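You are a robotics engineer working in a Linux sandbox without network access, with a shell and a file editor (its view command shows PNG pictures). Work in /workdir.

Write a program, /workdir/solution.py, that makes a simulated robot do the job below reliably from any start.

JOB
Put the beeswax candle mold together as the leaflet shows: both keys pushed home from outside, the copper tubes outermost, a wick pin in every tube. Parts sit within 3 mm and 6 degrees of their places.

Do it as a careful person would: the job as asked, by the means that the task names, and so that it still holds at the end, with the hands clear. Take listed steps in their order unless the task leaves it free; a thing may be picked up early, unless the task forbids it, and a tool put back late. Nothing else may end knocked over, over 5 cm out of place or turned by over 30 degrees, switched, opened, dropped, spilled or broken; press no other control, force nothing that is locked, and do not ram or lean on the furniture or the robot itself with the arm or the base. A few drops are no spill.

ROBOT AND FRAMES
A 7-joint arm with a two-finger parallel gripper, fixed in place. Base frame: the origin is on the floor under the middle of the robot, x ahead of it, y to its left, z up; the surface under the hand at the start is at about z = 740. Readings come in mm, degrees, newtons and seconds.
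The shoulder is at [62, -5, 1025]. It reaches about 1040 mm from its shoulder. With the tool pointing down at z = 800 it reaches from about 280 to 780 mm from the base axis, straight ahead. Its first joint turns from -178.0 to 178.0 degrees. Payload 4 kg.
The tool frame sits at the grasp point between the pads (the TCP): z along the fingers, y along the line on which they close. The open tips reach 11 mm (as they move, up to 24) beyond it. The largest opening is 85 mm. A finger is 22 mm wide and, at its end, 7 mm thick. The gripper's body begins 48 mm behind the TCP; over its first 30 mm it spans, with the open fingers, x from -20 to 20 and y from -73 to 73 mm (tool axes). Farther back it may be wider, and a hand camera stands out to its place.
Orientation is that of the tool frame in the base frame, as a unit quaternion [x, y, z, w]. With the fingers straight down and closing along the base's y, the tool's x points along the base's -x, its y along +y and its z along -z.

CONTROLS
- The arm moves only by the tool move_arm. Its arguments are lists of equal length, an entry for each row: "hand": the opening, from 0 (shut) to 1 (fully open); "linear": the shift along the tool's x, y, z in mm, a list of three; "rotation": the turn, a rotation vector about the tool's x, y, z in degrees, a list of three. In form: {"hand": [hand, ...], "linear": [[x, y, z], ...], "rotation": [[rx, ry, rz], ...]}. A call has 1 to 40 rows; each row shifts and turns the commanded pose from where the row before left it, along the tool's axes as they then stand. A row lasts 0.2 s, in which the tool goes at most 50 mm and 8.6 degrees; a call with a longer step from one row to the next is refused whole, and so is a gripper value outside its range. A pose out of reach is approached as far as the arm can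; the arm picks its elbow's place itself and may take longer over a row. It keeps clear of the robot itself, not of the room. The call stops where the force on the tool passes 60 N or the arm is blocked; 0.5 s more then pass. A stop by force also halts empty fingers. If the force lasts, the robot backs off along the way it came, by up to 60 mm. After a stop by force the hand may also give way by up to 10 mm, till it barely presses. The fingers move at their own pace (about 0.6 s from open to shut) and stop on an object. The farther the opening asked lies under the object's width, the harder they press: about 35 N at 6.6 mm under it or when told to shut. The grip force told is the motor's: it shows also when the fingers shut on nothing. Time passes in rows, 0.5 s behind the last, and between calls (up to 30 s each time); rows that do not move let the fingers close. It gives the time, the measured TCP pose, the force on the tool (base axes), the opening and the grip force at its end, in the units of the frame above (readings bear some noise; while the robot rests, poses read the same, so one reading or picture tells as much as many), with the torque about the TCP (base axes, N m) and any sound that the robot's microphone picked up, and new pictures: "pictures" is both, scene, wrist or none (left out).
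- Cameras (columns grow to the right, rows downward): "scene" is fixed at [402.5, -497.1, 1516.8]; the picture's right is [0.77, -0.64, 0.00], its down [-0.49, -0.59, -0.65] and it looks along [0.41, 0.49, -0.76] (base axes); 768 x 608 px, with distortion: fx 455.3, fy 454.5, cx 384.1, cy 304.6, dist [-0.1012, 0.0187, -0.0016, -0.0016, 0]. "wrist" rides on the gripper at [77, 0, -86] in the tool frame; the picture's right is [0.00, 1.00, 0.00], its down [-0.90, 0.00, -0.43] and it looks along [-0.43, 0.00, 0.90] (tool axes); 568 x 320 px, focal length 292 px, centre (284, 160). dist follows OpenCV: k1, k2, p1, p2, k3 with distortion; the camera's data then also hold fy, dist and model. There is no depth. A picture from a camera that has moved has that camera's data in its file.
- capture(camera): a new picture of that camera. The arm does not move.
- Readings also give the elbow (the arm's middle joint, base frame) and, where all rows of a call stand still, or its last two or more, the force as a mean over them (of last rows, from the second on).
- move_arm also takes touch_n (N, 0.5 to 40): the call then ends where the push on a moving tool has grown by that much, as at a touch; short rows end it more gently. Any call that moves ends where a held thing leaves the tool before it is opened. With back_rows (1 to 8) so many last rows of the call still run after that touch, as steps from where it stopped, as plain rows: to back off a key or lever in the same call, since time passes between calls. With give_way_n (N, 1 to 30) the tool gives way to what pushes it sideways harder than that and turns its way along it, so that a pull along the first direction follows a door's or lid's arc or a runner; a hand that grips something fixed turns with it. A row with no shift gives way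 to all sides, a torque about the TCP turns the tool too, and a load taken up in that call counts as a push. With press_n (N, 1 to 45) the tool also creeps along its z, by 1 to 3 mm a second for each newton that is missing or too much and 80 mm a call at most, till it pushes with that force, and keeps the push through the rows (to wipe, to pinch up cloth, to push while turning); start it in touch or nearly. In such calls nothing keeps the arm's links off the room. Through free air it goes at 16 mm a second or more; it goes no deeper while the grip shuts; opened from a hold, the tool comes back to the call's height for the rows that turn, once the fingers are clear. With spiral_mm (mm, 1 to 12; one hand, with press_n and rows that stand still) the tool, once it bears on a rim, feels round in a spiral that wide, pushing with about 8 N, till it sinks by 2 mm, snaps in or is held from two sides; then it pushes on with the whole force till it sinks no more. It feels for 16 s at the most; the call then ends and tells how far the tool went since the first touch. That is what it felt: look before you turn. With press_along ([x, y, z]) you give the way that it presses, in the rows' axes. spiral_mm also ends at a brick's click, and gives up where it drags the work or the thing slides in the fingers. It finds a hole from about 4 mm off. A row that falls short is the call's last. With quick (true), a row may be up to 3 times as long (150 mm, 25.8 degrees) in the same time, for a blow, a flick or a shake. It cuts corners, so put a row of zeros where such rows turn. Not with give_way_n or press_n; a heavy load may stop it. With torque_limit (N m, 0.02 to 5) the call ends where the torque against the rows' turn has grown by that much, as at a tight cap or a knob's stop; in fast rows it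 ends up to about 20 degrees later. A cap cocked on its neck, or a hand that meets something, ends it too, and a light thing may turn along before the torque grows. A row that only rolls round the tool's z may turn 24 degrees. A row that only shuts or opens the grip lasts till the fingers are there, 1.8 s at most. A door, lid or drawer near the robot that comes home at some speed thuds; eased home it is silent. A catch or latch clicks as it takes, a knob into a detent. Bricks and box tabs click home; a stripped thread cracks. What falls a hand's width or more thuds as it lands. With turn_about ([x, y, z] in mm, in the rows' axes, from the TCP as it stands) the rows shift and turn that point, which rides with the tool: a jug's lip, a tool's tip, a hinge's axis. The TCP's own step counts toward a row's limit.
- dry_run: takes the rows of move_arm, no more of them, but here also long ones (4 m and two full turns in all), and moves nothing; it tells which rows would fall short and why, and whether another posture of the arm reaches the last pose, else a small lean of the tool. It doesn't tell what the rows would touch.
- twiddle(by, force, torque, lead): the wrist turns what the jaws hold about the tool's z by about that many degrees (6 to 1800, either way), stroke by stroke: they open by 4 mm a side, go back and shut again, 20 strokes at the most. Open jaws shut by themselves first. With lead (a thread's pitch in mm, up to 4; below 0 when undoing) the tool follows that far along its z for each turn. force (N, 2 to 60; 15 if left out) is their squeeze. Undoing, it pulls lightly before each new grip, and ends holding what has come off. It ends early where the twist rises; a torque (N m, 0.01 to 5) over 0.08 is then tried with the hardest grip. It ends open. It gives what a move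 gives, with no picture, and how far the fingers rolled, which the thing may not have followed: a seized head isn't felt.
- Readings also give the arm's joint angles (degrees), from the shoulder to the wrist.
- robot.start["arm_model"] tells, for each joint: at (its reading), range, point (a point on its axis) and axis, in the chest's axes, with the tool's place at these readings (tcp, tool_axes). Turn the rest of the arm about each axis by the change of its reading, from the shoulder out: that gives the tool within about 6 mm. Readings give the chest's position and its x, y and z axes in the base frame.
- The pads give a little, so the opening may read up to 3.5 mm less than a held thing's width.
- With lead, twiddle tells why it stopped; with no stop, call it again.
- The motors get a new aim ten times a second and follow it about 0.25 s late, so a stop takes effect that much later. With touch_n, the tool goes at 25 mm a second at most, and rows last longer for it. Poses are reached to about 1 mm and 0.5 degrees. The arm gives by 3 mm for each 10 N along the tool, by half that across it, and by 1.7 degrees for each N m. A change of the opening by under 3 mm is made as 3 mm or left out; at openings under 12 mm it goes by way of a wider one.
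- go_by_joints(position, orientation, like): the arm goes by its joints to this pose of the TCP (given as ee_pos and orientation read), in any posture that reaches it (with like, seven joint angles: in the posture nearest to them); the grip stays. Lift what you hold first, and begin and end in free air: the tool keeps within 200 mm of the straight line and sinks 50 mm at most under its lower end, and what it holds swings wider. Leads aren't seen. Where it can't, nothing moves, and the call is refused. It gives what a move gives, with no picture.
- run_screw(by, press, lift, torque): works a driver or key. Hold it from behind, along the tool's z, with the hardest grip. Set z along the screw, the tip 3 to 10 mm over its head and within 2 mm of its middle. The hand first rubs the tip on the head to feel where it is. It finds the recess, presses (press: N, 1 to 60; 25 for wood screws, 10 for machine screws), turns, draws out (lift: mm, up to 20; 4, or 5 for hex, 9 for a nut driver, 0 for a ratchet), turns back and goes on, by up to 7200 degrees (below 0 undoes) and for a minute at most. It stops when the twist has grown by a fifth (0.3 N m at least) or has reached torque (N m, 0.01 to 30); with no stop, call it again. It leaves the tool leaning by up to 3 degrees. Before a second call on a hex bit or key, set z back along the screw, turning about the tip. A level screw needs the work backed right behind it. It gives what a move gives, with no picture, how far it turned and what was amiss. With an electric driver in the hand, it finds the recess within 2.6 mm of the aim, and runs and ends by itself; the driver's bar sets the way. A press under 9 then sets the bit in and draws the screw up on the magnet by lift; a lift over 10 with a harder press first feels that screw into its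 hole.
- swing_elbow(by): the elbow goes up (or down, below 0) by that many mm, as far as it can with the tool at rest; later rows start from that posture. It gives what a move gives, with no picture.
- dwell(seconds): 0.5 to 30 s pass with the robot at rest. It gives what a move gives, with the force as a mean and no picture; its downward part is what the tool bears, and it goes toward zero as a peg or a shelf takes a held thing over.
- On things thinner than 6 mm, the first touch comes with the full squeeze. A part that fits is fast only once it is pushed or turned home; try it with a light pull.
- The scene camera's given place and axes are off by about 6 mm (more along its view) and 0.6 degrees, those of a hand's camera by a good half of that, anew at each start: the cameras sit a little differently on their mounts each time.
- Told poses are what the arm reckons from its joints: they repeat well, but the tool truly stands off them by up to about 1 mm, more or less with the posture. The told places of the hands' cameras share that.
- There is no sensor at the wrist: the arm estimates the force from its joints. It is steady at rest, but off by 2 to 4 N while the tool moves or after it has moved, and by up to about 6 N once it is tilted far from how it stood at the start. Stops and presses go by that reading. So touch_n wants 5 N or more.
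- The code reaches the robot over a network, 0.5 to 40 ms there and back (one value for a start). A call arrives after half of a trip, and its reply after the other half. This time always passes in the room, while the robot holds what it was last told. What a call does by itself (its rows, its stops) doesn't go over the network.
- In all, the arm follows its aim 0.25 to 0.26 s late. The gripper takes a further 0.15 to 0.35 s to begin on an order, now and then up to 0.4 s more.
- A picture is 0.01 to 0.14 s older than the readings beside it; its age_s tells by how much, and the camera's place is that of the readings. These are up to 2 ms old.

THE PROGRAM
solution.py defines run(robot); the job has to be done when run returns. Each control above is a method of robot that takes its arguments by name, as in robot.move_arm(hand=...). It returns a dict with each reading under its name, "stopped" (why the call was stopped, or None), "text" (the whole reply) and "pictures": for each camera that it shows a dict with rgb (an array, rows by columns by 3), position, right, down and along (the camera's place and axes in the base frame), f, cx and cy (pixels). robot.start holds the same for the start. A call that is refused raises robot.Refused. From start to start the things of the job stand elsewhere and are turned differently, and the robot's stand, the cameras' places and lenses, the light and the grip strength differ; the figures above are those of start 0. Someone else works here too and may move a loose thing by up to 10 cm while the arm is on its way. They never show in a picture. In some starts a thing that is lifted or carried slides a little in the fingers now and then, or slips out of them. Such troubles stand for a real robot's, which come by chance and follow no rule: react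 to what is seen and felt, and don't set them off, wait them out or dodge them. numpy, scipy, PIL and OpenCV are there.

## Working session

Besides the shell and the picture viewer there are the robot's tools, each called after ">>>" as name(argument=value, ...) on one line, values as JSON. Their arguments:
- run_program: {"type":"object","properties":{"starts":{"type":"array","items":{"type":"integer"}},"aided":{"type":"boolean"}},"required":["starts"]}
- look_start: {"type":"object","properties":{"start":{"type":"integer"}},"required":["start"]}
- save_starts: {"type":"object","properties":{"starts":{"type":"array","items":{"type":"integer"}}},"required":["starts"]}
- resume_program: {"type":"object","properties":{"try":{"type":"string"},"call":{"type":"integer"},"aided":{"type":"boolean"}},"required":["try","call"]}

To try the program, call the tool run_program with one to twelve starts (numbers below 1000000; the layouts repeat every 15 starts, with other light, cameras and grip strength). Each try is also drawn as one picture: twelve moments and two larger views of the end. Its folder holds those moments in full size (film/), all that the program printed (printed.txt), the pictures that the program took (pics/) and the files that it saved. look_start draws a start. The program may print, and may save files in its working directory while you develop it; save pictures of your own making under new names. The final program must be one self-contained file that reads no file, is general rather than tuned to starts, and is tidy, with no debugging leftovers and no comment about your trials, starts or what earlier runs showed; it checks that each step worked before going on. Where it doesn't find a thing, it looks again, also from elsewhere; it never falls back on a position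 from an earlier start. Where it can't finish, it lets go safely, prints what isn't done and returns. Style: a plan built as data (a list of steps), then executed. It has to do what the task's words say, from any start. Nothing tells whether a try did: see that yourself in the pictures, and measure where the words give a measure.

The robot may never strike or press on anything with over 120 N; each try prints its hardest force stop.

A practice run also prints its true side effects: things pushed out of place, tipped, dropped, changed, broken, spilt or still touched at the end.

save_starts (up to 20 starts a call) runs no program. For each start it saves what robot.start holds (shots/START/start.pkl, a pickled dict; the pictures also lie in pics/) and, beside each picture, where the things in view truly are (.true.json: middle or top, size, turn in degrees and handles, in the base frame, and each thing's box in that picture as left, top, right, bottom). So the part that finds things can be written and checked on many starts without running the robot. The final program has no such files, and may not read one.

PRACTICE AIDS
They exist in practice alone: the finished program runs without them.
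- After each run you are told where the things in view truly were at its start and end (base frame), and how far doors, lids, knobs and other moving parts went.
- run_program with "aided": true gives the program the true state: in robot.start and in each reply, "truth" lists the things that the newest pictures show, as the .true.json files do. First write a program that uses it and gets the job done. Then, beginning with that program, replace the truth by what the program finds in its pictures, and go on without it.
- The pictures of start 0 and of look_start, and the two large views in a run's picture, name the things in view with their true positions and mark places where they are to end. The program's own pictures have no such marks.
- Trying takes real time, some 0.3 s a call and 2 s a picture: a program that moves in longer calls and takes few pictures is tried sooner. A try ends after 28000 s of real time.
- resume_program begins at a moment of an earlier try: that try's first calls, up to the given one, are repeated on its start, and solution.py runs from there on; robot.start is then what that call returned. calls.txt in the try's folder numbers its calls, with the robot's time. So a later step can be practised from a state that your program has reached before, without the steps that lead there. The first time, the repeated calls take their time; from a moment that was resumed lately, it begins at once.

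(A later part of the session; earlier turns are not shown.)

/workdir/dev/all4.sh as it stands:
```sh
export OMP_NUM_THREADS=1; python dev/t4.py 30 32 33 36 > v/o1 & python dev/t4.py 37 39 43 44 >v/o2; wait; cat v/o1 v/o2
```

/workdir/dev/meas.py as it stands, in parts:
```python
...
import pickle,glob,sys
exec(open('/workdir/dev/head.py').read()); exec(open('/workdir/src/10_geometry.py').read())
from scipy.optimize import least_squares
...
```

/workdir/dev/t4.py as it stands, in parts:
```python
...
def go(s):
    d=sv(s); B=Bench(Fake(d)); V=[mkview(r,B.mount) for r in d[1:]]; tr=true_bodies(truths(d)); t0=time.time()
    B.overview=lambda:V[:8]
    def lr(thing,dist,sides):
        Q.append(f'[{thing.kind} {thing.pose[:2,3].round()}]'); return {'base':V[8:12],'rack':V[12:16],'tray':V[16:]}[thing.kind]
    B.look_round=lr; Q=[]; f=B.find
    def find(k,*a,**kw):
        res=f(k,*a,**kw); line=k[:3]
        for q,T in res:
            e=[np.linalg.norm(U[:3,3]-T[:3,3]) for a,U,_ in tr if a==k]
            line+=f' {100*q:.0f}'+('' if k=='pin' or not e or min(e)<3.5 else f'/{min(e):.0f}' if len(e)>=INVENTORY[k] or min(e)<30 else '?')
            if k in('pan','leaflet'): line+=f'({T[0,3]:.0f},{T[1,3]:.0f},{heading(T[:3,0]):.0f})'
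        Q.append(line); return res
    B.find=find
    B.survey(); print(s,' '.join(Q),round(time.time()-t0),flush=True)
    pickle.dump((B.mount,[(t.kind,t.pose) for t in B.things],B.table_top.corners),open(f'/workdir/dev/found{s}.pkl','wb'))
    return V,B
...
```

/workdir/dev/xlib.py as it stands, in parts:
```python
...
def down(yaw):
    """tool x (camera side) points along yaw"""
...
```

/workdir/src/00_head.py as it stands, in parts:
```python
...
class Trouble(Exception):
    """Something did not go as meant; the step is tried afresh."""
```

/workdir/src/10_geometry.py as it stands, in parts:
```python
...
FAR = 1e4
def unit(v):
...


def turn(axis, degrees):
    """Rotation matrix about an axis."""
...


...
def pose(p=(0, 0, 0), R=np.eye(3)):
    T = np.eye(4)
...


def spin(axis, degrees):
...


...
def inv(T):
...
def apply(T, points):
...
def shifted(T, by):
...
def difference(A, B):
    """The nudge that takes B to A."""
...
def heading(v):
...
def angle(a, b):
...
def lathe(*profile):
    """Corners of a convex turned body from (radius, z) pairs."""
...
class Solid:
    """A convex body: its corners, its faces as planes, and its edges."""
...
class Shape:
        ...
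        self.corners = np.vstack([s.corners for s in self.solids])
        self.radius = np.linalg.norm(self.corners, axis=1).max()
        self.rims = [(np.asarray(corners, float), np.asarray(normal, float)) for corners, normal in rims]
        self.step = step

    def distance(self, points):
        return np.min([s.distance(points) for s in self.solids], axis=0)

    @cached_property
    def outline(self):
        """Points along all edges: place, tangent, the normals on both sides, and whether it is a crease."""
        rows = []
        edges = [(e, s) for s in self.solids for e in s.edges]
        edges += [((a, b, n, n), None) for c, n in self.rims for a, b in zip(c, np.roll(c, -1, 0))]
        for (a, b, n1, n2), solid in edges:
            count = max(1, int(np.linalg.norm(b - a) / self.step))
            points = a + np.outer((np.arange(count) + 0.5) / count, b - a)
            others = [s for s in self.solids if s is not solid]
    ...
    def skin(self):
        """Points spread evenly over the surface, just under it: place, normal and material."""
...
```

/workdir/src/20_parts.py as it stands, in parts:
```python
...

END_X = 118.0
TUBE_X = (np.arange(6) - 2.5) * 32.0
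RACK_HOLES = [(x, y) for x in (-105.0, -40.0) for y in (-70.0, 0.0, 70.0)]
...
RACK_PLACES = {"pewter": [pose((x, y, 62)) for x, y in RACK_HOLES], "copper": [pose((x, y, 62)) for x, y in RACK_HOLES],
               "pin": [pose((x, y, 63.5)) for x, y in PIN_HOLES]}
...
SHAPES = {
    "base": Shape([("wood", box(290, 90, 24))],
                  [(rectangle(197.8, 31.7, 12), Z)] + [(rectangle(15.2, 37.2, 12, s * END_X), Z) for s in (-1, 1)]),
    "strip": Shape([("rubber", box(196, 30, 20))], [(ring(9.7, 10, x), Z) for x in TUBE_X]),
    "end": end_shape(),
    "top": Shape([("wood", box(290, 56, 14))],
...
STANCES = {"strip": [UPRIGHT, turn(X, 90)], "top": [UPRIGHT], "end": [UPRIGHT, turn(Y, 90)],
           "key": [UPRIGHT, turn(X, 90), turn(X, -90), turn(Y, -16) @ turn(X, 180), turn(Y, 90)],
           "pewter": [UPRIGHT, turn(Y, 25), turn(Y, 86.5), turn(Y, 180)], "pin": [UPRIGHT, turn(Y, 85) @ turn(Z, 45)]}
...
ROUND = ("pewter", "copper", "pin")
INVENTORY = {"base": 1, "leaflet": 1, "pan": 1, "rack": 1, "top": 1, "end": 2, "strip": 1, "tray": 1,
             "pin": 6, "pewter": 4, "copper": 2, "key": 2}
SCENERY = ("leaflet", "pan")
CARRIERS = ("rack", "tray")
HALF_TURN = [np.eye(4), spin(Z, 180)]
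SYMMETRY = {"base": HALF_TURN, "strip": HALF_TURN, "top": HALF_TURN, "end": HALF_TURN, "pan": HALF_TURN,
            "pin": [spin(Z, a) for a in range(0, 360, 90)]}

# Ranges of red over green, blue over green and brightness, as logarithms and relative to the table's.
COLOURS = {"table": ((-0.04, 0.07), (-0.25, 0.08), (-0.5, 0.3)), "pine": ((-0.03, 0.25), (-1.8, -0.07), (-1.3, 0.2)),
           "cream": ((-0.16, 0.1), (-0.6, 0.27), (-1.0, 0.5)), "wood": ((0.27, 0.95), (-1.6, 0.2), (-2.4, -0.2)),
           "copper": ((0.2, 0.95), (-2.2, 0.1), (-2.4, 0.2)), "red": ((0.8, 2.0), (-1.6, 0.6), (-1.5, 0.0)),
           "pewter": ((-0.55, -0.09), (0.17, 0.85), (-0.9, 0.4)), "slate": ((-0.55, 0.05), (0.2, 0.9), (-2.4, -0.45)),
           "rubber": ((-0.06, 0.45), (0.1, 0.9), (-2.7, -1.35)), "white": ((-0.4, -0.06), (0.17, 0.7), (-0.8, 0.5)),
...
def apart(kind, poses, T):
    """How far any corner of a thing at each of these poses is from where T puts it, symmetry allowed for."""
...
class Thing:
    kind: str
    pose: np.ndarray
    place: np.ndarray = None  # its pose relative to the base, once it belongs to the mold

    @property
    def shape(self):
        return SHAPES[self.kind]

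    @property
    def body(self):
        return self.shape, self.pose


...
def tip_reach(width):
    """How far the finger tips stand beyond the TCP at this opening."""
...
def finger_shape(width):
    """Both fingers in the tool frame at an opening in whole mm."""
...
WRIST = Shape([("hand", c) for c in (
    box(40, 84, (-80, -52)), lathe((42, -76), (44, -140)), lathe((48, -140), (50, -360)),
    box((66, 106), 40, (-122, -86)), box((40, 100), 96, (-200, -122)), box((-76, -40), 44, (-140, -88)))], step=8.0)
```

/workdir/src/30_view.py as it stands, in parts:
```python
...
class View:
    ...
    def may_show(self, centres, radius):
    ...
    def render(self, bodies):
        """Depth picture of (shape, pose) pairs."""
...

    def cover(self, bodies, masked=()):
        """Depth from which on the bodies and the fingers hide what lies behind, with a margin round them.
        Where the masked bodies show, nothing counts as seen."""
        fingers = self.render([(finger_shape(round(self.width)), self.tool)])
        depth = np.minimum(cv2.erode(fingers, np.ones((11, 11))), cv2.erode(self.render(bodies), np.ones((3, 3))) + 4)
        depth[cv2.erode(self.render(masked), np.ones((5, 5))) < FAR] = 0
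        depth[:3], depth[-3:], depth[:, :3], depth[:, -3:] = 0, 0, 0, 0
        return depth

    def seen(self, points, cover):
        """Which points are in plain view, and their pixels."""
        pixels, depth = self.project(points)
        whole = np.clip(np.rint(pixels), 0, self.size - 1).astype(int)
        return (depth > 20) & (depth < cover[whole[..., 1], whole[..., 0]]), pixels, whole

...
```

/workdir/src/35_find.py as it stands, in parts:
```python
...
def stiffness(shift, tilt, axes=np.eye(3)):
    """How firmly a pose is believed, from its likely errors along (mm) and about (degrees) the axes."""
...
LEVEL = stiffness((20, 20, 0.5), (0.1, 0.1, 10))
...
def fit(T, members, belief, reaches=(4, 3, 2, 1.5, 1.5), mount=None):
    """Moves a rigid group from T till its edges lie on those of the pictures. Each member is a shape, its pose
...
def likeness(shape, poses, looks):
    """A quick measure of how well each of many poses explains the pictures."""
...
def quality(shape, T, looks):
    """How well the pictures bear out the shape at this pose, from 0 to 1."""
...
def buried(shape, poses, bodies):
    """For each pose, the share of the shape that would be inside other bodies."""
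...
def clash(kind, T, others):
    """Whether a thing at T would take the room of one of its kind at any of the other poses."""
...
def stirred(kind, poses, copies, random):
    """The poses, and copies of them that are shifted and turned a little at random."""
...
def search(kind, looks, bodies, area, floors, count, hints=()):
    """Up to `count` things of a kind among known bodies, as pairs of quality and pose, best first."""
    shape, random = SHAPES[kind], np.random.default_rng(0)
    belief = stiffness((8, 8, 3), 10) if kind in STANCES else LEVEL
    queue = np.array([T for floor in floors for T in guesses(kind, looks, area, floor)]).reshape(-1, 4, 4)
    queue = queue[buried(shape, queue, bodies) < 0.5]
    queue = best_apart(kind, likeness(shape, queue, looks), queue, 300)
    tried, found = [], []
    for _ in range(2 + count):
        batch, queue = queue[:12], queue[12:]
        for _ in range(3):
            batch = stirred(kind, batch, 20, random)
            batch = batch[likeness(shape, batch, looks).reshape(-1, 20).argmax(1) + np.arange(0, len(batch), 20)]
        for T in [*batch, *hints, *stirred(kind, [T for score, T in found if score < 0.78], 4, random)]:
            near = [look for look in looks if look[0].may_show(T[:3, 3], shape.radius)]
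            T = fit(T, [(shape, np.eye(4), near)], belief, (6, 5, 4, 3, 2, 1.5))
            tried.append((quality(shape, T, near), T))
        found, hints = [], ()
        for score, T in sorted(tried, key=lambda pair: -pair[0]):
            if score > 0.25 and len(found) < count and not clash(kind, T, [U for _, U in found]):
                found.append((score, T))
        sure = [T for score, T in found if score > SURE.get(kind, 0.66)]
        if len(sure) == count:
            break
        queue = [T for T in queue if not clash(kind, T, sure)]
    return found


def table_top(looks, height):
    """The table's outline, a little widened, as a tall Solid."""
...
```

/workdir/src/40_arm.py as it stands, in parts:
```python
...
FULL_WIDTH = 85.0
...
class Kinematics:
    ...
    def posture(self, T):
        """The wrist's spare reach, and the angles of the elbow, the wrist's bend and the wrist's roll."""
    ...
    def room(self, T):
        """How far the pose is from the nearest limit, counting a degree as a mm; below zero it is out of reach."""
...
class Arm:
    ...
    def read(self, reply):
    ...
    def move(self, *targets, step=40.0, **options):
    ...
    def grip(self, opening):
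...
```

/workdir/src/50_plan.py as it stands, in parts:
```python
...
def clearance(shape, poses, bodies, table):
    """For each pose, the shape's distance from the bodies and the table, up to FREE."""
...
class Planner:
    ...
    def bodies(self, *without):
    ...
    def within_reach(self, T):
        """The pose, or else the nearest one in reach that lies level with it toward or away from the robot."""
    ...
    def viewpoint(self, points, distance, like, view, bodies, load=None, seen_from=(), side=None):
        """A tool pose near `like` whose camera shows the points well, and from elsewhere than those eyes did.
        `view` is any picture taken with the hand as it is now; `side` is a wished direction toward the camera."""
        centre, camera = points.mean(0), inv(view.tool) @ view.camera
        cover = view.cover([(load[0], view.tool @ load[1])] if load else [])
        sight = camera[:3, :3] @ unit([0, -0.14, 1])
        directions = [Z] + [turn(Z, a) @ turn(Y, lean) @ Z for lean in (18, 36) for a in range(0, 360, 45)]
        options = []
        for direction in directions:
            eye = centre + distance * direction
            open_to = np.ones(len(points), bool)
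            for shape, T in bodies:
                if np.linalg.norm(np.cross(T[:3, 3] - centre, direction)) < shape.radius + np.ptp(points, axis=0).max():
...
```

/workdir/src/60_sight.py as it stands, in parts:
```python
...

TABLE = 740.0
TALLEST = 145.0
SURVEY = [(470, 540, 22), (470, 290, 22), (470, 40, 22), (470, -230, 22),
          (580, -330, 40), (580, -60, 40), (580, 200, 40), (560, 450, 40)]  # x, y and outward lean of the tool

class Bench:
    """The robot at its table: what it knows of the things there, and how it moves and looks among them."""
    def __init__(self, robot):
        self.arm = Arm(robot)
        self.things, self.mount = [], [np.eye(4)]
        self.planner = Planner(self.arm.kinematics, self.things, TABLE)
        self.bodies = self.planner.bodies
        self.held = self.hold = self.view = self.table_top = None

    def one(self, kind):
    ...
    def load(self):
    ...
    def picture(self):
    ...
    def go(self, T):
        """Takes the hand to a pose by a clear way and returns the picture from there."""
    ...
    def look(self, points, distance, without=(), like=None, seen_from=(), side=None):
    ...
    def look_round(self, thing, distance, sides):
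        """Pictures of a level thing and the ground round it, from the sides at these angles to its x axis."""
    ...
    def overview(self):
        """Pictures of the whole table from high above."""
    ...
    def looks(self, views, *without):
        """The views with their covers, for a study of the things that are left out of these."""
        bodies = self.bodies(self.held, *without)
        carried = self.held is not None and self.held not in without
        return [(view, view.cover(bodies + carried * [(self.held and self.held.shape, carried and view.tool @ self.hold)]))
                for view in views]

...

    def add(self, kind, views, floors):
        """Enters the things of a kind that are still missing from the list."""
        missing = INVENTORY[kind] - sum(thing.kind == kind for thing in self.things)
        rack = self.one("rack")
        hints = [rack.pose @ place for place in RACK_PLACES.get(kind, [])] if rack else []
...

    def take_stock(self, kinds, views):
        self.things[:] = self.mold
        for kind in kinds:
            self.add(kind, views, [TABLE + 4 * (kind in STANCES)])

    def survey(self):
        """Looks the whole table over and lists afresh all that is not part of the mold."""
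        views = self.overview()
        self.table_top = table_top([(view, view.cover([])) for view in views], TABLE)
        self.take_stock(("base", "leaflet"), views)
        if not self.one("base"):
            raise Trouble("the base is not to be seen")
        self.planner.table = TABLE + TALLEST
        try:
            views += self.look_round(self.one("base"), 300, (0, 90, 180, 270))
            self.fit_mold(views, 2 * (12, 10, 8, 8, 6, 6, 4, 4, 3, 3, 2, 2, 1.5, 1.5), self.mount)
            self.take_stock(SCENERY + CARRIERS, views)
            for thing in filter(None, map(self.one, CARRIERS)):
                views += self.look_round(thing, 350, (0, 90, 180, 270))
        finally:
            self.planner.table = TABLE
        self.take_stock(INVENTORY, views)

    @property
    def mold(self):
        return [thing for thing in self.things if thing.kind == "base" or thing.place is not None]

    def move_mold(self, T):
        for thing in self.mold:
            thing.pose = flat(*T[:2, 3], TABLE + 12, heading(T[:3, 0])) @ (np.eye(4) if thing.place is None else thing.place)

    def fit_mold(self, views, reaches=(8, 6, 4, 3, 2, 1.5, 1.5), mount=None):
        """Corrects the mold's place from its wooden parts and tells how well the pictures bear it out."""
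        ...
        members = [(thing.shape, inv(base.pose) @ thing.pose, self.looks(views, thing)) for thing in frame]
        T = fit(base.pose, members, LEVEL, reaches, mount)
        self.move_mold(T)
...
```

```bash
cd /workdir && python - <<'E'
p='src/30_view.py'; s=open(p).read()
old=s[s.index('    def cover(self'):s.index('    def seen(')]
s=s.replace(old,'''    def cover(self, bodies, load=None):
        """Depth from which on the bodies, the fingers and their load hide what lies behind, with a margin."""
        hand = [(finger_shape(round(self.width)), self.tool)] + ([(load[0], self.tool @ load[1])] if load else [])
        depth = np.minimum(cv2.erode(self.render(hand), np.ones((11, 11))), cv2.erode(self.render(bodies), np.ones((3, 3))) + 4)
        depth[:3], depth[-3:], depth[:, :3], depth[:, -3:] = 0, 0, 0, 0
        return depth

    def clear_of(self, bodies, margin):
        """Which pixels are more than a margin away from these bodies."""
        return cv2.erode(self.render(bodies), np.ones((2 * margin + 1,) * 2)) == FAR

''')
open(p,'w').write(s)
p='src/50_plan.py'; s=open(p).read()
s=s.replace("view.cover([(load[0], view.tool @ load[1])] if load else [])","view.cover([], load)")
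open(p,'w').write(s)
p='src/60_sight.py'; s=open(p).read()
old=s[s.index('        bodies = self.bodies(self.held, *without)\n        carried'):s.index('    def add(')]
s=s.replace(old,'''        bodies, load = self.bodies(self.held, *without), None if self.held in without else self.load
        return [(view, view.cover(bodies, load)) for view in views]

    def find(self, kind, views, area, floors, count, without=(), hints=()):
        """Searches the pictures for things of a kind, where no known thing shows."""
        others = [thing for thing in self.things if thing is not self.held and thing not in without]
        scenery = [thing.body for thing in others if thing.kind in SCENERY]
        parts = [thing.body for thing in others if kind in STANCES and thing.kind not in CARRIERS]
        looks = [(view, cover * view.clear_of(scenery, 8) * view.clear_of(parts, 2))
                 for view, cover in self.looks(views, *without)]
        return search(kind, looks, [thing.body for thing in others], area, floors, count, hints)

''')
old=s[s.index('    def take_stock('):s.index('    @property\n    def mold')]
s=s.replace(old,'''    def take_stock(self, kinds, views):
        """Lists the things of these kinds afresh, as far as they are not part of the mold."""
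        rack, known = None, list(self.things)
        self.things[:] = self.mold
        for kind in kinds:
            missing = INVENTORY[kind] - sum(thing.kind == kind for thing in self.things)
            hints = [thing.pose for thing in known if thing.kind == kind]
            hints += [rack.pose @ place for place in RACK_PLACES.get(kind, []) if rack]
            if missing:
                found = self.find(kind, views, self.table_top, [TABLE + 4 * (kind in STANCES)], missing, hints=hints)
                self.things += [Thing(kind, T) for _, T in found]
            rack = self.one("rack")

    def survey(self):
        """Looks the whole table over."""
        views = self.overview()
        self.table_top = table_top([(view, view.cover([])) for view in views], TABLE)
        self.take_stock(("base", "leaflet"), views)
        if not self.one("base"):
            raise Trouble("the base is not to be seen")
        self.planner.table = TABLE + TALLEST
        try:
            views += self.look_round(self.one("base"), 300, (0, 90, 180, 270))
            self.fit_mold(views, 2 * (12, 10, 8, 8, 6, 6, 4, 4, 3, 3, 2, 2, 1.5, 1.5), self.mount)
            self.take_stock(LARGE, views)
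            for thing in filter(None, map(self.one, CARRIERS)):
                views += self.look_round(thing, 350, (0, 90, 180, 270))
        finally:
            self.planner.table = TABLE
        self.take_stock(INVENTORY, views)

''')
old=s[s.index('    def add('):s.index('    def take_stock(')]
s=s.replace(old,'')
open(p,'w').write(s)
p='src/20_parts.py'; s=open(p).read()
s=s.replace('''SCENERY = (''','''LARGE = list(INVENTORY)[:8]
SCENERY = (''').replace('"pewter": ((-0.55, -0.09), (0.17, 0.85), (-0.9, 0.4))','"pewter": ((-0.55, -0.05), (0.1, 0.85), (-1.55, 0.4))')
s=s.replace('''
# Ranges of red''','''
# Poses in which a thing looks much the same, and which a search therefore tries as well.
LOOKALIKES = {"strip": [pose((x, 0, 0)) for x in (-32, 32)], "top": [pose((x, 0, 0)) for x in (-32, 32)],
              "pewter": [spin(Y, 173)], "copper": [spin(Y, 173)], "key": [spin(X, a) for a in (90, 180, 270)]}

# Ranges of red''')
open(p,'w').write(s)
p='src/35_find.py'; s=open(p).read()
old=s[s.index('    tried, found = [], []'):s.index('        sure = [T')]
s=s.replace(old,'''    tried, found = [], []

    def consider(poses):
        for T in poses:
            near = [look for look in looks if look[0].may_show(T[:3, 3], shape.radius)]
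            T = fit(T, [(shape, np.eye(4), near)], belief, (6, 5, 4, 3, 2, 1.5))
            if apply(T, shape.corners)[:, 2].min() > TABLE - 6 and buried(shape, T, bodies) < 0.5:
                tried.append((quality(shape, T, near), T))
        found.clear()
        for score, T in sorted(tried, key=lambda pair: -pair[0]):
            if score > 0.25 and len(found) < count and not clash(kind, T, [U for _, U in found]):
                found.append((score, T))

    consider(hints)
    for _ in range(2 + count):
        batch, queue = queue[:12], queue[12:]
        for _ in range(3):
            batch = stirred(kind, batch, 20, random)
            batch = batch[likeness(shape, batch, looks).reshape(-1, 20).argmax(1) + np.arange(0, len(batch), 20)]
        consider([*batch, *stirred(kind, [T for score, T in found if score < 0.78], 4, random)])
''').replace('''        queue = [T for T in queue if not clash(kind, T, sure)]
''','''        queue = [T for T in queue if not clash(kind, T, sure)]
    consider([T @ other for _, T in found for other in LOOKALIKES.get(kind, [])])
''')
open(p,'w').write(s)
p='src/60_sight.py'; s=open(p).read(); s=s.replace('TABLE = 740.0\nTALLEST = 145.0\n',''); open(p,'w').write(s)
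p='src/20_parts.py'; s=open(p).read(); s=s.replace('END_X = 118.0\n','TABLE = 740.0\nTALLEST = 145.0\nEND_X = 118.0\n'); open(p,'w').write(s)
E
sed -i 's/B.look_round=lr; Q=\[\]; f=B.find/B.look_round=lr; Q=[]; f=B.find; ts=B.take_stock\n    def take(k,v): Q.clear(); ts(k,v)\n    B.take_stock=take/' dev/t4.py; sh dev/all4.sh
```

```text
30 lea 69(922,112,10) pan 71(884,513,0) rac 64 top 73 end 61 60 str 64 tra 73 pin 44 44 43 43 43 41 pew 79 68 67 61 cop 71 68? key 79 66 69
32 lea 76(877,127,2) pan 66(834,565,0) rac 74 top 93 end 72 72 str 75 tra 84 pin 67 65 65 64 63 61 pew 83 82 82 69 cop 84 79? key 87 79 47
33 lea 77(867,111,-2) pan 71(836,565,0) rac 65 top 90 end 71 71 str 82 tra 82 pin 58 56 52 52 52 51 pew 80 79 78 77 cop 81 79? key 80 78 50
36 lea 71(864,6,11) pan 70(835,465,-180) rac 58 top 73 end 63 63 str 78 tra 77 pin 51 51 49 48 47 47 pew 75 70 68 67 cop 75? 72 key 72 67 61
37 lea 75(825,163,10) pan 67(784,614,-180) rac 79 top 85 end 75 72 str 90 tra 81 pin 70 70 69 69 68 68 pew 84 84 80 80 cop 83? 82 key 85 82 48
39 lea 68(927,-45,-2) pan 68(884,414,180) rac 65 top 91 end 77 76 str 93 tra 88 pin 71 65 65 65 62 62 pew 83 83 82 77 cop 81 80? key 86 79 51
43 lea 70(931,98,-0) pan 74(886,564,-180) rac 70 top 91 end 74 74 str 92 tra 86 pin 64 62 61 61 58 55 pew 84 84 83 80 cop 85? 84 key 88 84 42
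44 lea 74(875,179,-7) pan 73(834,564,0) rac 73 top 95 end 79 77 str 91 tra 87 pin 71 71 70 65 63 59 pew 88 86 83 83 cop 84? 84 key 87 79 43
```

```bash
cd /workdir
cat > src/55_grasp.py <<'E'


# ---------------------------------------------------------------- grasps

@dataclass(eq=False)
class Pinch:
    """Where the pads can close on a part: about a point, along an axis, with the tips so far beyond it."""
    centre: tuple
    axis: np.ndarray
    width: float
    depths: tuple
    cost: float = 0.0


TUBE_PINCHES = [Pinch((0, 0, 47), Y, 28.4, (5, 8, 2)), Pinch((0, 0, 24), Y, 21.5, (5, 2), 1.0),
                Pinch((0, 0, 0), Y, 20.4, (5, 2), 1.0), Pinch((0, 0, -26), Y, 19.2, (4, 1), 1.2)]
PINCHES = {
    "strip": [Pinch((x, 0, 4), Y, 30, (4, 7), abs(x) / 50) for x in (0, -32, 32)],
    "end": [Pinch((0, 0, 48), X, 14, (14, 6)), Pinch((0, 0, 48), Y, 36, (14, 6, 2, -1), 0.3),
            Pinch((0, 0, 0), Y, 56, (4,), 1.0)],
    "top": [Pinch((x, 0, 0), Y, 56, (8, 5, 3), abs(x) / 25) for x in (0, -20, 20, -40, 40)],
    "key": [Pinch((15.5, 0, 0), Y, 18, (7, 4, 1)), Pinch((19, 0, 0), Y, 18, (7, 4, 1), 0.5),
            Pinch((14, 0, 0), Z, 19.6, (6, 3), 0.5), Pinch((0, 0, -4.5), X, 48, (4, 0), 1.0)],
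    "pewter": TUBE_PINCHES, "copper": TUBE_PINCHES,
    "pin": [Pinch((0, 0, 45), turn(Z, a) @ Y, 14.8, (9, 5, 2), abs(a) / 200) for a in (0, -22.5, 22.5, 45)],
}
MARGINS = (10.0, 6.0, 3.5)
APPROACH = 45.0
STEEPEST = 53.0


@lru_cache(maxsize=None)
def holds(kind):
    """All ways in which the hand fits round a part: the cost, the pinch, and the tool's pose in the part's frame."""
    found, body = [], [(SHAPES[kind], np.eye(4))]
    for pinch in PINCHES[kind]:
        first = -Z if pinch.axis @ Z == 0 else X
        for y, pitch, (rank, depth) in itertools.product((pinch.axis, -pinch.axis), range(0, 360, 15), enumerate(pinch.depths)):
            z = turn(y, pitch) @ first
            tool = pose(pinch.centre - z * (tip_reach(pinch.width) - depth), np.column_stack([np.cross(y, z), y, z]))
            if min(clearance(shape, tool, body, -FAR)[0] for shape in (finger_shape(round(pinch.width + 4)), WRIST)) > 1:
                end_on = kind in ROUND and angle(tool[:3, :3] @ (-77, 0, 103), -Z) < 25
                found.append((pinch.cost + 0.25 * rank + 0.8 * end_on, pinch, tool))
    return found


def equivalents(kind, T):
    """The turns of a part at T about its own origin that change nothing."""
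    if kind not in ("pewter", "copper"):
        return SYMMETRY.get(kind, [np.eye(4)])
    level = heading(T[2, :2]) if T[2, 2] < 0.99 else 0.0
    return [spin(Z, level + a) for a in range(0, 360, 15)]


def backward(tool):
    """The way in which the hand comes and goes: as nearly upward as the pads allow."""
    return unit(Z - tool[2, 1] * tool[:3, 1])


@dataclass(eq=False)
class Place:
    """Where a part is to go: its pose on a carrier (or on the table), the start of its last straight way there
    in its own axes, and by how much it may be let go early on that way."""
    carrier: Thing
    local: np.ndarray
    entry: np.ndarray
    early: float = 0.0

    @property
    def pose(self):
        return self.carrier.pose @ self.local if self.carrier else self.local

    @property
    def way(self):
        return self.pose[:3, :3] @ self.entry


@dataclass(eq=False)
class Dock:
    """One end of a move: the part's equivalent turn there, the hand's opening, and how early it lets go."""
    cost: float
    twist: np.ndarray
    opening: float
    early: float


@dataclass(eq=False)
class Grasp:
    cost: float
    pinch: Pinch
    hold: np.ndarray
    take: Dock
    put: Dock
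    place: Place


class GraspPlanner(Planner):
    def ranked(self, T, twists, tool):
        """The equivalent turns of a part at T that put the tool in reach and not too aslant, cheapest first."""
        options = []
        for twist in twists:
            U = T @ twist @ tool
            if -U[2, 2] > np.cos(np.radians(STEEPEST)) and (room := self.kinematics.room(U)) > 0:
                cost = (angle(U[:3, 2], -Z) / 30) ** 2 + (U[2, 1] / 0.3) ** 2 + max(0, 30 - room) / 40
                options.append((cost + abs(self.kinematics.posture(U)[3]) / 400, twist))
        return sorted(options, key=lambda option: option[0])

    def dock(self, T, options, tool, width, bodies, way, early):
        """The cheapest of the options that leaves room for the hand, holding on its way and open, or None."""
        best = None
        for (cost, twist), short in itertools.product(options, sorted({0, early / 2, early})):
            cost += 0.05 * short
            if best and cost >= best.cost:
                continue
            U = shifted(T @ twist @ tool, unit(way) * short)
            holding = [shifted(U, way * share) for share in (0, 0.3, 0.6, 1)]
            leaving = [shifted(U, backward(U) * by) for by in (0, 10, 25, APPROACH)]
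            shut = self.gap(holding[:1], width, bodies)[0]
            if shut < 1.2 or min(self.kinematics.room(V[-1]) for V in (holding, leaving)) < 0:
                continue
            shut = min(shut, self.gap(holding[1:], width, bodies).min())
            for rank, margin in enumerate(MARGINS):
                opening = min(width + 2 * margin, FULL_WIDTH)
                gap = min(shut, self.gap(leaving, opening, bodies).min())
                total = cost + 0.25 * rank + 0.15 * max(0, 6 - gap)
                if gap >= 1.2 and (not best or total < best.cost):
                    best = Dock(total, twist, opening, short)
                if gap >= min(shut, 6):
                    break
        return best

    def grasp(self, thing, T, place=None):
        """The best way to take a thing that lies at T and to set it in a place (if any), or None."""
        bodies, options = self.bodies(thing), []
        twists = equivalents(thing.kind, T), place and equivalents(thing.kind, place.pose)
        for cost, pinch, tool in holds(thing.kind):
            takes = self.ranked(T, twists[0], tool)
            puts = takes and (self.ranked(place.pose, twists[1], tool) if place else [(0, None)])
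            if puts:
                options.append((cost + takes[0][0] + puts[0][0], cost, pinch, tool, takes, puts))
        best = None
        for bound, cost, pinch, tool, takes, puts in sorted(options, key=lambda option: option[0]):
            if best and bound >= best.cost:
                break
            take = self.dock(T, takes, tool, pinch.width, bodies, 60 * Z, 0)
            put = take and (self.dock(place.pose, puts, tool, pinch.width, bodies, place.way, place.early) if place else take)
            if put and (not best or cost + take.cost + put.cost < best.cost):
                best = Grasp(cost + take.cost + put.cost, pinch, inv(tool), take, put, place)
        return best
E
cat > src/70_job.py <<'E'


# ---------------------------------------------------------------- the job

@dataclass(eq=False)
class Step:
    """A part, its pose relative to the base, where it enters (in its own axes) and how early it may be let go."""
    name: str
    kind: str
    local: np.ndarray
    entry: np.ndarray
    early: float


PLAN = [
    Step("sealing strip", "strip", pose((0, 0, 14)), 18 * Z, 3),
    *[Step(f"end {i + 1}", "end", pose((x, 0, 63)), 28 * Z, 6) for i, x in enumerate((-END_X, END_X))],
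    Step("top", "top", pose((0, 0, 95)), 50 * Z, 4),
    *[Step(f"key {i + 1}", "key", spin(Z, a) @ pose((END_X + 4, 0, 112)), 33 * X, 0) for i, a in enumerate((180, 0))],
    *[Step(f"tube {i + 1}", "copper" if i in (0, 5) else "pewter", pose((x, 0, 62)), 104 * Z, 9)
      for i, x in enumerate(TUBE_X)],
    *[Step(f"wick pin {i + 1}", "pin", pose((x, 0, 85.5)), 96 * Z, 6) for i, x in enumerate(TUBE_X)],
]
E
sed -i 's/self.planner = Planner(/self.planner = GraspPlanner(/' src/60_sight.py
cat > dev/t10.py <<'E'
__name__='x'; exec(open('/workdir/dev/t5.py').read())
for s in map(int,sys.argv[1:]):
    B,V,tr=load(s); base=B.one('base'); K=B.arm.kinematics; print('start',s)
    for st in PLAN:
        pl=Place(base,st.local,st.entry,st.early)
        th=min([t for t in B.things if t.kind==st.kind and t.place is None],key=lambda t:angle(t.pose[:3,2],Z))
        t0=time.time(); g=B.planner.grasp(th,th.pose,pl); dt=time.time()-t0
        if g:
            a=th.pose@g.take.twist@inv(g.hold); b=pl.pose@g.put.twist@inv(g.hold)
            if g.cost>1.5 or dt>1: print(f'  {st.name:13} {dt:.1f}s cost {g.cost:.1f} w{g.pinch.width} tilt {angle(a[:3,2],-Z):.0f}/{angle(b[:3,2],-Z):.0f} open {g.take.opening:.0f}/{g.put.opening:.0f} early {g.put.early} room {K.room(a):.0f}/{K.room(b):.0f} q7 {K.posture(a)[3]:.0f}/{K.posture(b)[3]:.0f}')
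        else:
            g=B.planner.grasp(th,th.pose); print(f'  {st.name:13} {dt:.1f}s NONE',th.pose[:3,3],th.pose[:3,2],g and (g.pinch.centre,round(g.cost,1)))
        th.place=st.local; th.pose=pl.pose
E
python dev/t10.py 30 32 33 36 37 39 43 44
```

```text
start 30
  tube 5        0.3s NONE [471.49 -28.31 752.01] [-0.98 -0.21  0.07] ((0, 0, 47), np.float64(0.8))
  tube 6        0.4s NONE [ 546.4  -321.22  750.71] [-1.    0.08  0.05] ((0, 0, -26), np.float64(3.4))
start 32
  tube 4        0.4s NONE [ 381.34 -159.44  751.32] [-0.05  1.    0.06] None
  tube 5        0.2s NONE [ 730.81 -197.86  751.53] [ 0.97 -0.25  0.05] ((0, 0, 47), np.float64(0.8))
  tube 6        0.8s NONE [ 443.64 -299.83  750.54] [0.97 0.25 0.05] ((0, 0, 47), np.float64(0.5))
start 33
  top           0.1s NONE [559.18 635.13 746.74] [-0.    0.01  1.  ] None
  key 1         0.1s cost 2.0 w18 tilt 14/15 open 38/38 early 0 room 40/25 q7 20/110
  key 2         0.2s cost 3.7 w18 tilt 16/15 open 38/38 early 0 room 43/19 q7 -25/142
  tube 5        0.7s NONE [618.54  -3.23 751.49] [-0.96  0.26  0.06] ((0, 0, 24), np.float64(3.6))
  tube 6        0.8s NONE [548.82 -13.13 756.57] [-0.05  1.   -0.05] ((0, 0, 47), np.float64(0.7))
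start 36
  key 1         0.1s cost 1.8 w18 tilt 1/0 open 38/38 early 0 room 21/22 q7 -30/-11
  tube 5        0.5s NONE [ 583.19 -386.33  751.72] [-0.87  0.48  0.06] ((0, 0, 0), np.float64(1.1))
  tube 6        0.8s NONE [513.67 -80.42 750.43] [0.98 0.18 0.06] ((0, 0, 47), np.float64(0.4))
start 37
  top           0.1s NONE [469.46 670.82 757.01] [-0.08  0.35  0.93] None
  key 1         0.1s cost 2.0 w18 tilt 7/15 open 38/38 early 0 room 36/25 q7 70/-101
  key 2         0.2s cost 4.5 w18 tilt 21/15 open 38/38 early 0 room 30/24 q7 11/-137
  tube 3        0.8s cost 7.8 w28.4 tilt 44/45 open 35/48 early 9 room 19/31 q7 -108/45
  tube 4        1.0s NONE [ 694.48 -171.45  752.21] [-0.38  0.92  0.06] ((0, 0, 47), np.float64(0.8))
  tube 5        0.4s NONE [330.63 -30.07 751.13] [-0.22 -0.97  0.05] ((0, 0, 47), np.float64(3.0))
  tube 6        0.2s NONE [ 356.86 -246.34  750.09] [-0.85  0.53  0.06] ((0, 0, 47), np.float64(1.0))
start 39
  key 2         0.1s cost 3.2 w18 tilt 16/15 open 38/30 early 0 room 3/38 q7 -18/-3
  tube 3        2.6s cost 4.1 w28.4 tilt 21/15 open 48/48 early 4.5 room 7/27 q7 154/-2
  tube 4        0.5s NONE [ 789.63 -348.61  751.42] [-0.61  0.79  0.07] None
  tube 5        1.2s cost 6.4 w28.4 tilt 42/45 open 48/48 early 9 room 11/10 q7 -150/32
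  tube 6        1.4s cost 7.3 w28.4 tilt 41/45 open 48/48 early 4.5 room 10/8 q7 2/-140
  wick pin 5    0.7s cost 1.7 w14.8 tilt 17/15 open 35/35 early 3.0 room 47/29 q7 38/-4
start 43
  sealing strip 0.2s cost 3.5 w30 tilt 15/15 open 37/50 early 3 room 40/16 q7 -44/-30
  top           0.1s cost 3.6 w56 tilt 28/30 open 76/76 early 0 room 23/2 q7 -1/-74
  key 2         0.2s cost 3.0 w18 tilt 16/15 open 38/30 early 0 room 33/42 q7 83/-20
  tube 4        0.5s NONE [ 433.56 -184.9   751.08] [-0.08 -1.    0.05] None
  tube 5        1.1s cost 6.9 w28.4 tilt 44/45 open 48/48 early 9 room 33/31 q7 128/59
  tube 6        0.5s NONE [530.06  20.04 750.82] [0.96 0.29 0.07] ((0, 0, 47), np.float64(0.3))
start 44
  tube 4        0.6s NONE [ 537.53 -106.65  759.17] [-0.06  1.    0.06] None
  tube 5        0.3s NONE [427.66 -14.86 751.37] [-0.96 -0.27  0.05] ((0, 0, -26), np.float64(2.3))
  tube 6        0.4s NONE [531.37 -24.11 751.02] [-1.   -0.07  0.06] ((0, 0, 0), np.float64(4.3))
```

```bash
cd /workdir && python - <<'E'
p='src/55_grasp.py'; s=open(p).read()
s=s.replace('STEEPEST = 53.0','STEEPEST = 80.0')
s=s.replace('''Y, 56, (8, 5, 3), abs(x) / 25) for x in (0, -20, 20, -40, 40)]''','''Y, 56, (8, 5, 2, -1), abs(x) / 25) for x in (0, -20, 20, -40, 40, -80, 80)]''')
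s=s.replace('(5, 8, 2))','(5, 8, 2, -1))')
open(p,'w').write(s)
E
cat > src/65_hand.py <<'E'


# ---------------------------------------------------------------- taking and setting down

TOUCH = 8.0
SEEN = {"pin": 0.25}


def seen_enough(kind, score):
    return score > SEEN.get(kind, 0.42)


def marks(thing):
    return apply(thing.pose, thing.shape.skin[0][:40])


def column(centre, radius):
    return Solid(lathe((radius, 0), (radius, 2000)) + centre * (1, 1, 0))


class Hand(Bench):
    """Finds single parts again, takes them and sets them down."""

    def study(self, thing, views, belief=stiffness(3, 5)):
        """The thing's best pose near the one that it is believed to have, and how well the pictures bear it out."""
        looks = self.looks(views, thing)
        T = fit(thing.pose, [(thing.shape, np.eye(4), looks)], belief, (6, 4, 3, 2, 1.5, 1.5))
        return quality(thing.shape, T, looks), T

    def close_looks(self, thing, count=2, further=0):
        views, without = [], self.mold if thing.kind == "base" else [thing]
        for _ in range(count):
            views.append(self.look(marks(thing), max(190, 1.8 * thing.shape.radius) + further, without, seen_from=views))
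        return views

    def locate(self, thing):
        """Looks at a loose part from close by; if it has gone from there, looks round for it."""
        for further, radius, floors in ((0, 20, [thing.shape.lowest(thing.pose)]), (170, 170, FLOORS), (0, 20, None)):
            views = self.close_looks(thing, 2 + bool(further), further)
            floors = floors or [thing.shape.lowest(thing.pose)]
            found = self.find(thing.kind, views, column(thing.pose[:3, 3], radius), floors, 1, [thing], [thing.pose])
            if found and seen_enough(thing.kind, found[0][0]):
                self.score, thing.pose = found[0]
                if not further:
                    return
            elif further:
                break
        self.things.remove(thing)
        raise Trouble(f"the {thing.kind} is not where it was")

    def check_mold(self, views):
        """Corrects the mold's place from these pictures; if it has gone from there, looks round for it."""
        base = self.one("base")
        before = base.pose
        if self.fit_mold(views) > 0.45:
            return
        self.move_mold(before)
        views = self.close_looks(base, 3, 130)
        found = self.find("base", views, column(before[:3, 3], 170), [TABLE], 1, self.mold, [before])
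        if not found:
            raise Trouble("the mold is not where it was")
        self.move_mold(min((found[0][1] @ twist for twist in HALF_TURN), key=lambda T: angle(T[:3, 0], before[:3, 0])))
        self.fit_mold(views)
        self.fit_mold(self.close_looks(base))
        raise Trouble("the mold has been moved")

    def pick(self, thing, grasp):
        thing.pose = thing.pose @ grasp.take.twist
        tool = thing.pose @ inv(grasp.hold)
        self.arm.grip(grasp.take.opening)
        view = self.go(shifted(tool, APPROACH * backward(tool)))
        score, T = self.study(thing, [view], stiffness(0.6, 0.8))
        if not seen_enough(thing.kind, score + 0.12) or apart(thing.kind, T, thing.pose) > 4:
            raise Trouble(f"the {thing.kind} has moved")
        thing.pose, tool = T, T @ inv(grasp.hold)
        if self.arm.move(shifted(tool, 20 * backward(tool)), step=15) or self.arm.move(tool, step=5, settle=1, touch_n=TOUCH):
            raise Trouble(f"the fingers met something on their way to the {thing.kind}")
        self.arm.grip(grasp.pinch.width - 10)
        if abs(self.arm.width - grasp.pinch.width + 1) > 4:
            raise Trouble(f"the fingers did not close on the {thing.kind}")
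        self.held, self.hold, self.pinch = thing, grasp.hold, grasp.pinch
        rises = [shifted(thing.pose, by * Z) for by in range(20, 130, 10)]
        free = clearance(thing.shape, rises, self.bodies(thing), TABLE) > 12
        lifted = self.planner.within_reach(rises[np.argmax(free) if free.any() else -1] @ inv(self.hold))
        self.arm.move(shifted(self.arm.aim, 10 * Z), step=5)
        self.arm.move(lifted, step=15, settle=2, picture=True)
        self.check_hold(self.picture())

    def check_hold(self, view):
        """Measures how the part sits in the fingers."""
        thing = self.held
        if self.arm.width < self.pinch.width - 6:
            self.lose()
        pivot = pose(apply(self.hold, self.pinch.centre))
        member = (thing.shape, inv(pivot) @ self.hold, self.looks([view], thing))
        belief = stiffness((1.5, 0.4, 0.7), (0.5, 3, 0.5), view.tool[:3, :3])
        slips = np.array([view.tool @ pivot @ pose((x, 0, z), turn(Y, a)) for x in range(-12, 13, 3)
                          for z in range(-3, 16, 3) for a in range(-30, 31, 5)])
        likely = slips[np.argsort(-likeness(thing.shape, slips @ member[1], member[2]))[:3]]
        fits = [fit(T, [member], belief, (6, 4, 3, 2, 1.5, 1.5)) @ member[1] for T in (view.tool @ pivot, *likely)]
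        scores = [quality(thing.shape, T, member[2]) + 0.08 * (i == 0) for i, T in enumerate(fits)]
        self.score = max(scores)
        thing.pose = fits[np.argmax(scores)]
        self.hold = inv(view.tool) @ thing.pose

    def lose(self):
        thing, self.held = self.held, None
        thing.pose = self.arm.tool @ self.hold
        raise Trouble(f"the {thing.kind} slipped out of the fingers")

    def put(self, grasp):
        thing, place = self.held, grasp.place

        def goal(share):
            short = unit(place.way) * grasp.put.early
            return shifted(place.pose @ grasp.put.twist @ inv(self.hold), short + share * (place.way - short))

        view = self.go(goal(1))
        for _ in range(3):
            self.check_hold(view)
            if place.carrier is self.one("base"):
                self.fit_mold([view], (3, 2, 1.5, 1.5), belief=stiffness((1, 1, 0.3), (0.1, 0.1, 0.3)))
            error = difference(goal(1), self.arm.tool)
            if np.linalg.norm(error[:3]) + 100 * np.linalg.norm(error[3:]) < 3:
                break
            self.arm.move(goal(1), settle=2, picture=True)
            view = self.picture()
        inward = -unit(place.way)
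        self.arm.move(shifted(goal(0), inward), step=5, settle=1, touch_n=TOUCH)
        short = (goal(0) - self.arm.tool)[:3, 3] @ inward
        self.after_insert(short, inward, goal(0))
        self.release(grasp.put.opening)

    def after_insert(self, *a):
        pass

    def release(self, opening):
        if self.held:
            self.held.pose = self.arm.tool @ self.hold
        self.held = None
        self.arm.grip(opening)
        self.arm.move(shifted(self.arm.aim, APPROACH * backward(self.arm.aim)), step=15, picture=True)
        self.picture()
E
cat >> src/70_job.py <<'E'


class Job(Hand):
    def choose(self, kind):
        loose = [thing for thing in self.things if thing.kind == kind and thing.place is None]
        if not loose:
            self.survey()
            raise Trouble(f"no {kind} was in sight")
        return min(loose, key=lambda thing: (angle(thing.pose[:3, 2], Z) // 10, np.linalg.norm(thing.pose[:2, 3])))

    def assemble(self, step):
        place = Place(self.one("base"), step.local, step.entry, step.early)
        thing = self.choose(step.kind)
        self.locate(thing)
        grasp = self.planner.grasp(thing, thing.pose, place)
        if not grasp:
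            raise Trouble("no grasp")
        self.pick(thing, grasp)
        self.put(grasp)
        thing.place = step.local @ grasp.put.twist
        views = self.close_looks(self.one("base"))
        self.check_mold(views)
        score, T = self.study(thing, views)
        print(step.name, round(score, 2), difference(T, thing.pose)[:3].round(1), np.degrees(difference(T, thing.pose)[3:]).round(1))


def run(robot):
    job = Job(robot)
    job.survey()
    for step in PLAN:
        job.assemble(step)
E
python - <<'E'
p='/workdir/src/60_sight.py'; s=open(p).read()
s=s.replace('''reaches=(8, 6, 4, 3, 2, 1.5, 1.5), mount=None):''','''reaches=(8, 6, 4, 3, 2, 1.5, 1.5), mount=None, belief=LEVEL):''').replace('members, LEVEL, reaches, mount)','members, belief, reaches, mount)')
open(p,'w').write(s)
p='/workdir/src/10_geometry.py'; s=open(p).read()
s=s.replace('''    @cached_property
    def outline(self):''','''    def lowest(self, T):
        return apply(T, self.corners)[:, 2].min()

    @cached_property
    def outline(self):''')
open(p,'w').write(s)
p='/workdir/src/35_find.py'; s=open(p).read()
s=s.replace("apply(T, shape.corners)[:, 2].min() > TABLE - 6","shape.lowest(T) > TABLE - 6")
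open(p,'w').write(s)
p='/workdir/src/20_parts.py'; s=open(p).read()
s=s.replace("TALLEST = 145.0\n","TALLEST = 145.0\nFLOORS = [TABLE + height for height in (4, 24, 50, 114)]\n")
open(p,'w').write(s)
E
python dev/t10.py 30 32 33 37 39 43 | grep -v "key\|pin"
```

```text
start 30
  tube 1        1.4s cost 0.3 w28.4 tilt 1/0 open 48/48 early 4.5 room 39/44 q7 -1/-33
  tube 2        1.3s cost 0.3 w28.4 tilt 0/0 open 48/48 early 4.5 room 42/47 q7 1/-35
  tube 3        1.2s cost 0.3 w28.4 tilt 1/0 open 48/48 early 4.5 room 47/47 q7 3/-38
  tube 4        1.3s cost 0.3 w28.4 tilt 1/0 open 48/48 early 4.5 room 44/45 q7 5/-41
  tube 5        2.0s cost 8.6 w28.4 tilt 30/60 open 48/48 early 9 room 0/32 q7 142/28
  tube 6        2.7s NONE [ 546.4  -321.22  750.71] [-1.    0.08  0.05] ((0, 0, -26), np.float64(3.4))
start 32
  tube 1        1.2s cost 0.5 w28.4 tilt 0/0 open 48/48 early 4.5 room 27/46 q7 2/-73
  tube 2        1.2s cost 0.4 w28.4 tilt 0/0 open 48/48 early 4.5 room 35/46 q7 -3/74
  tube 3        1.2s cost 0.4 w28.4 tilt 0/0 open 48/48 early 4.5 room 31/46 q7 -6/71
  tube 4        2.0s NONE [ 381.34 -159.44  751.32] [-0.05  1.    0.06] None
  tube 5        0.5s NONE [ 730.81 -197.86  751.53] [ 0.97 -0.25  0.05] ((0, 0, 47), np.float64(0.8))
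  tube 6        5.5s NONE [ 443.64 -299.83  750.54] [0.97 0.25 0.05] ((0, 0, 47), np.float64(0.5))
start 33
  top           0.2s cost 5.5 w56 tilt 30/30 open 68/76 early 0 room 10/16 q7 -76/-94
  tube 1        1.1s cost 0.4 w28.4 tilt 1/0 open 48/48 early 4.5 room 26/42 q7 6/-27
  tube 2        1.1s cost 0.3 w28.4 tilt 0/0 open 48/48 early 4.5 room 31/45 q7 -1/-25
  tube 3        1.1s cost 0.3 w28.4 tilt 0/0 open 48/48 early 4.5 room 37/47 q7 7/-22
  tube 4        1.2s cost 0.3 w28.4 tilt 1/0 open 48/48 early 4.5 room 35/46 q7 6/-21
  tube 5        4.1s NONE [618.54  -3.23 751.49] [-0.96  0.26  0.06] ((0, 0, 24), np.float64(3.6))
  tube 6        4.7s NONE [548.82 -13.13 756.57] [-0.05  1.   -0.05] ((0, 0, 47), np.float64(0.7))
start 37
  top           0.1s NONE [469.46 670.82 757.01] [-0.08  0.35  0.93] None
  tube 1        1.4s cost 0.6 w28.4 tilt 1/0 open 48/48 early 4.5 room 18/38 q7 -3/31
  tube 2        1.2s cost 0.3 w28.4 tilt 1/0 open 48/48 early 4.5 room 33/40 q7 4/29
  tube 3        3.4s cost 7.6 w28.4 tilt 30/60 open 48/48 early 9 room 23/32 q7 -102/37
  tube 4        4.3s cost 7.3 w28.4 tilt 30/60 open 48/48 early 9 room 47/29 q7 -84/41
  tube 5        3.2s cost 8.8 w28.4 tilt 44/45 open 48/48 early 9 room 8/34 q7 20/-127
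  tube 6        2.6s NONE [ 356.86 -246.34  750.09] [-0.85  0.53  0.06] ((0, 0, 47), np.float64(1.0))
start 39
  tube 1        1.1s cost 0.3 w28.4 tilt 0/0 open 48/48 early 4.5 room 42/38 q7 7/-3
  tube 3        3.5s cost 4.1 w28.4 tilt 21/15 open 48/48 early 4.5 room 7/27 q7 154/-2
  tube 4        3.1s NONE [ 789.63 -348.61  751.42] [-0.61  0.79  0.07] None
  tube 5        2.3s cost 6.4 w28.4 tilt 42/45 open 48/48 early 9 room 11/10 q7 -150/32
  tube 6        2.5s cost 7.3 w28.4 tilt 41/45 open 48/48 early 4.5 room 10/8 q7 2/-140
start 43
  sealing strip 0.1s cost 3.5 w30 tilt 15/15 open 37/50 early 3 room 40/16 q7 -44/-30
  top           0.1s cost 3.5 w56 tilt 28/30 open 76/76 early 0 room 23/2 q7 -1/-74
  tube 1        1.0s cost 0.3 w28.4 tilt 1/0 open 48/48 early 4.5 room 34/41 q7 -6/-7
  tube 4        1.9s NONE [ 433.56 -184.9   751.08] [-0.08 -1.    0.05] ((0, 0, 47), np.float64(11.9))
  tube 5        2.7s cost 6.9 w28.4 tilt 44/45 open 48/48 early 4.5 room 33/27 q7 128/-59
  tube 6        3.7s NONE [530.06  20.04 750.82] [0.96 0.29 0.07] ((0, 0, 47), np.float64(0.3))
```

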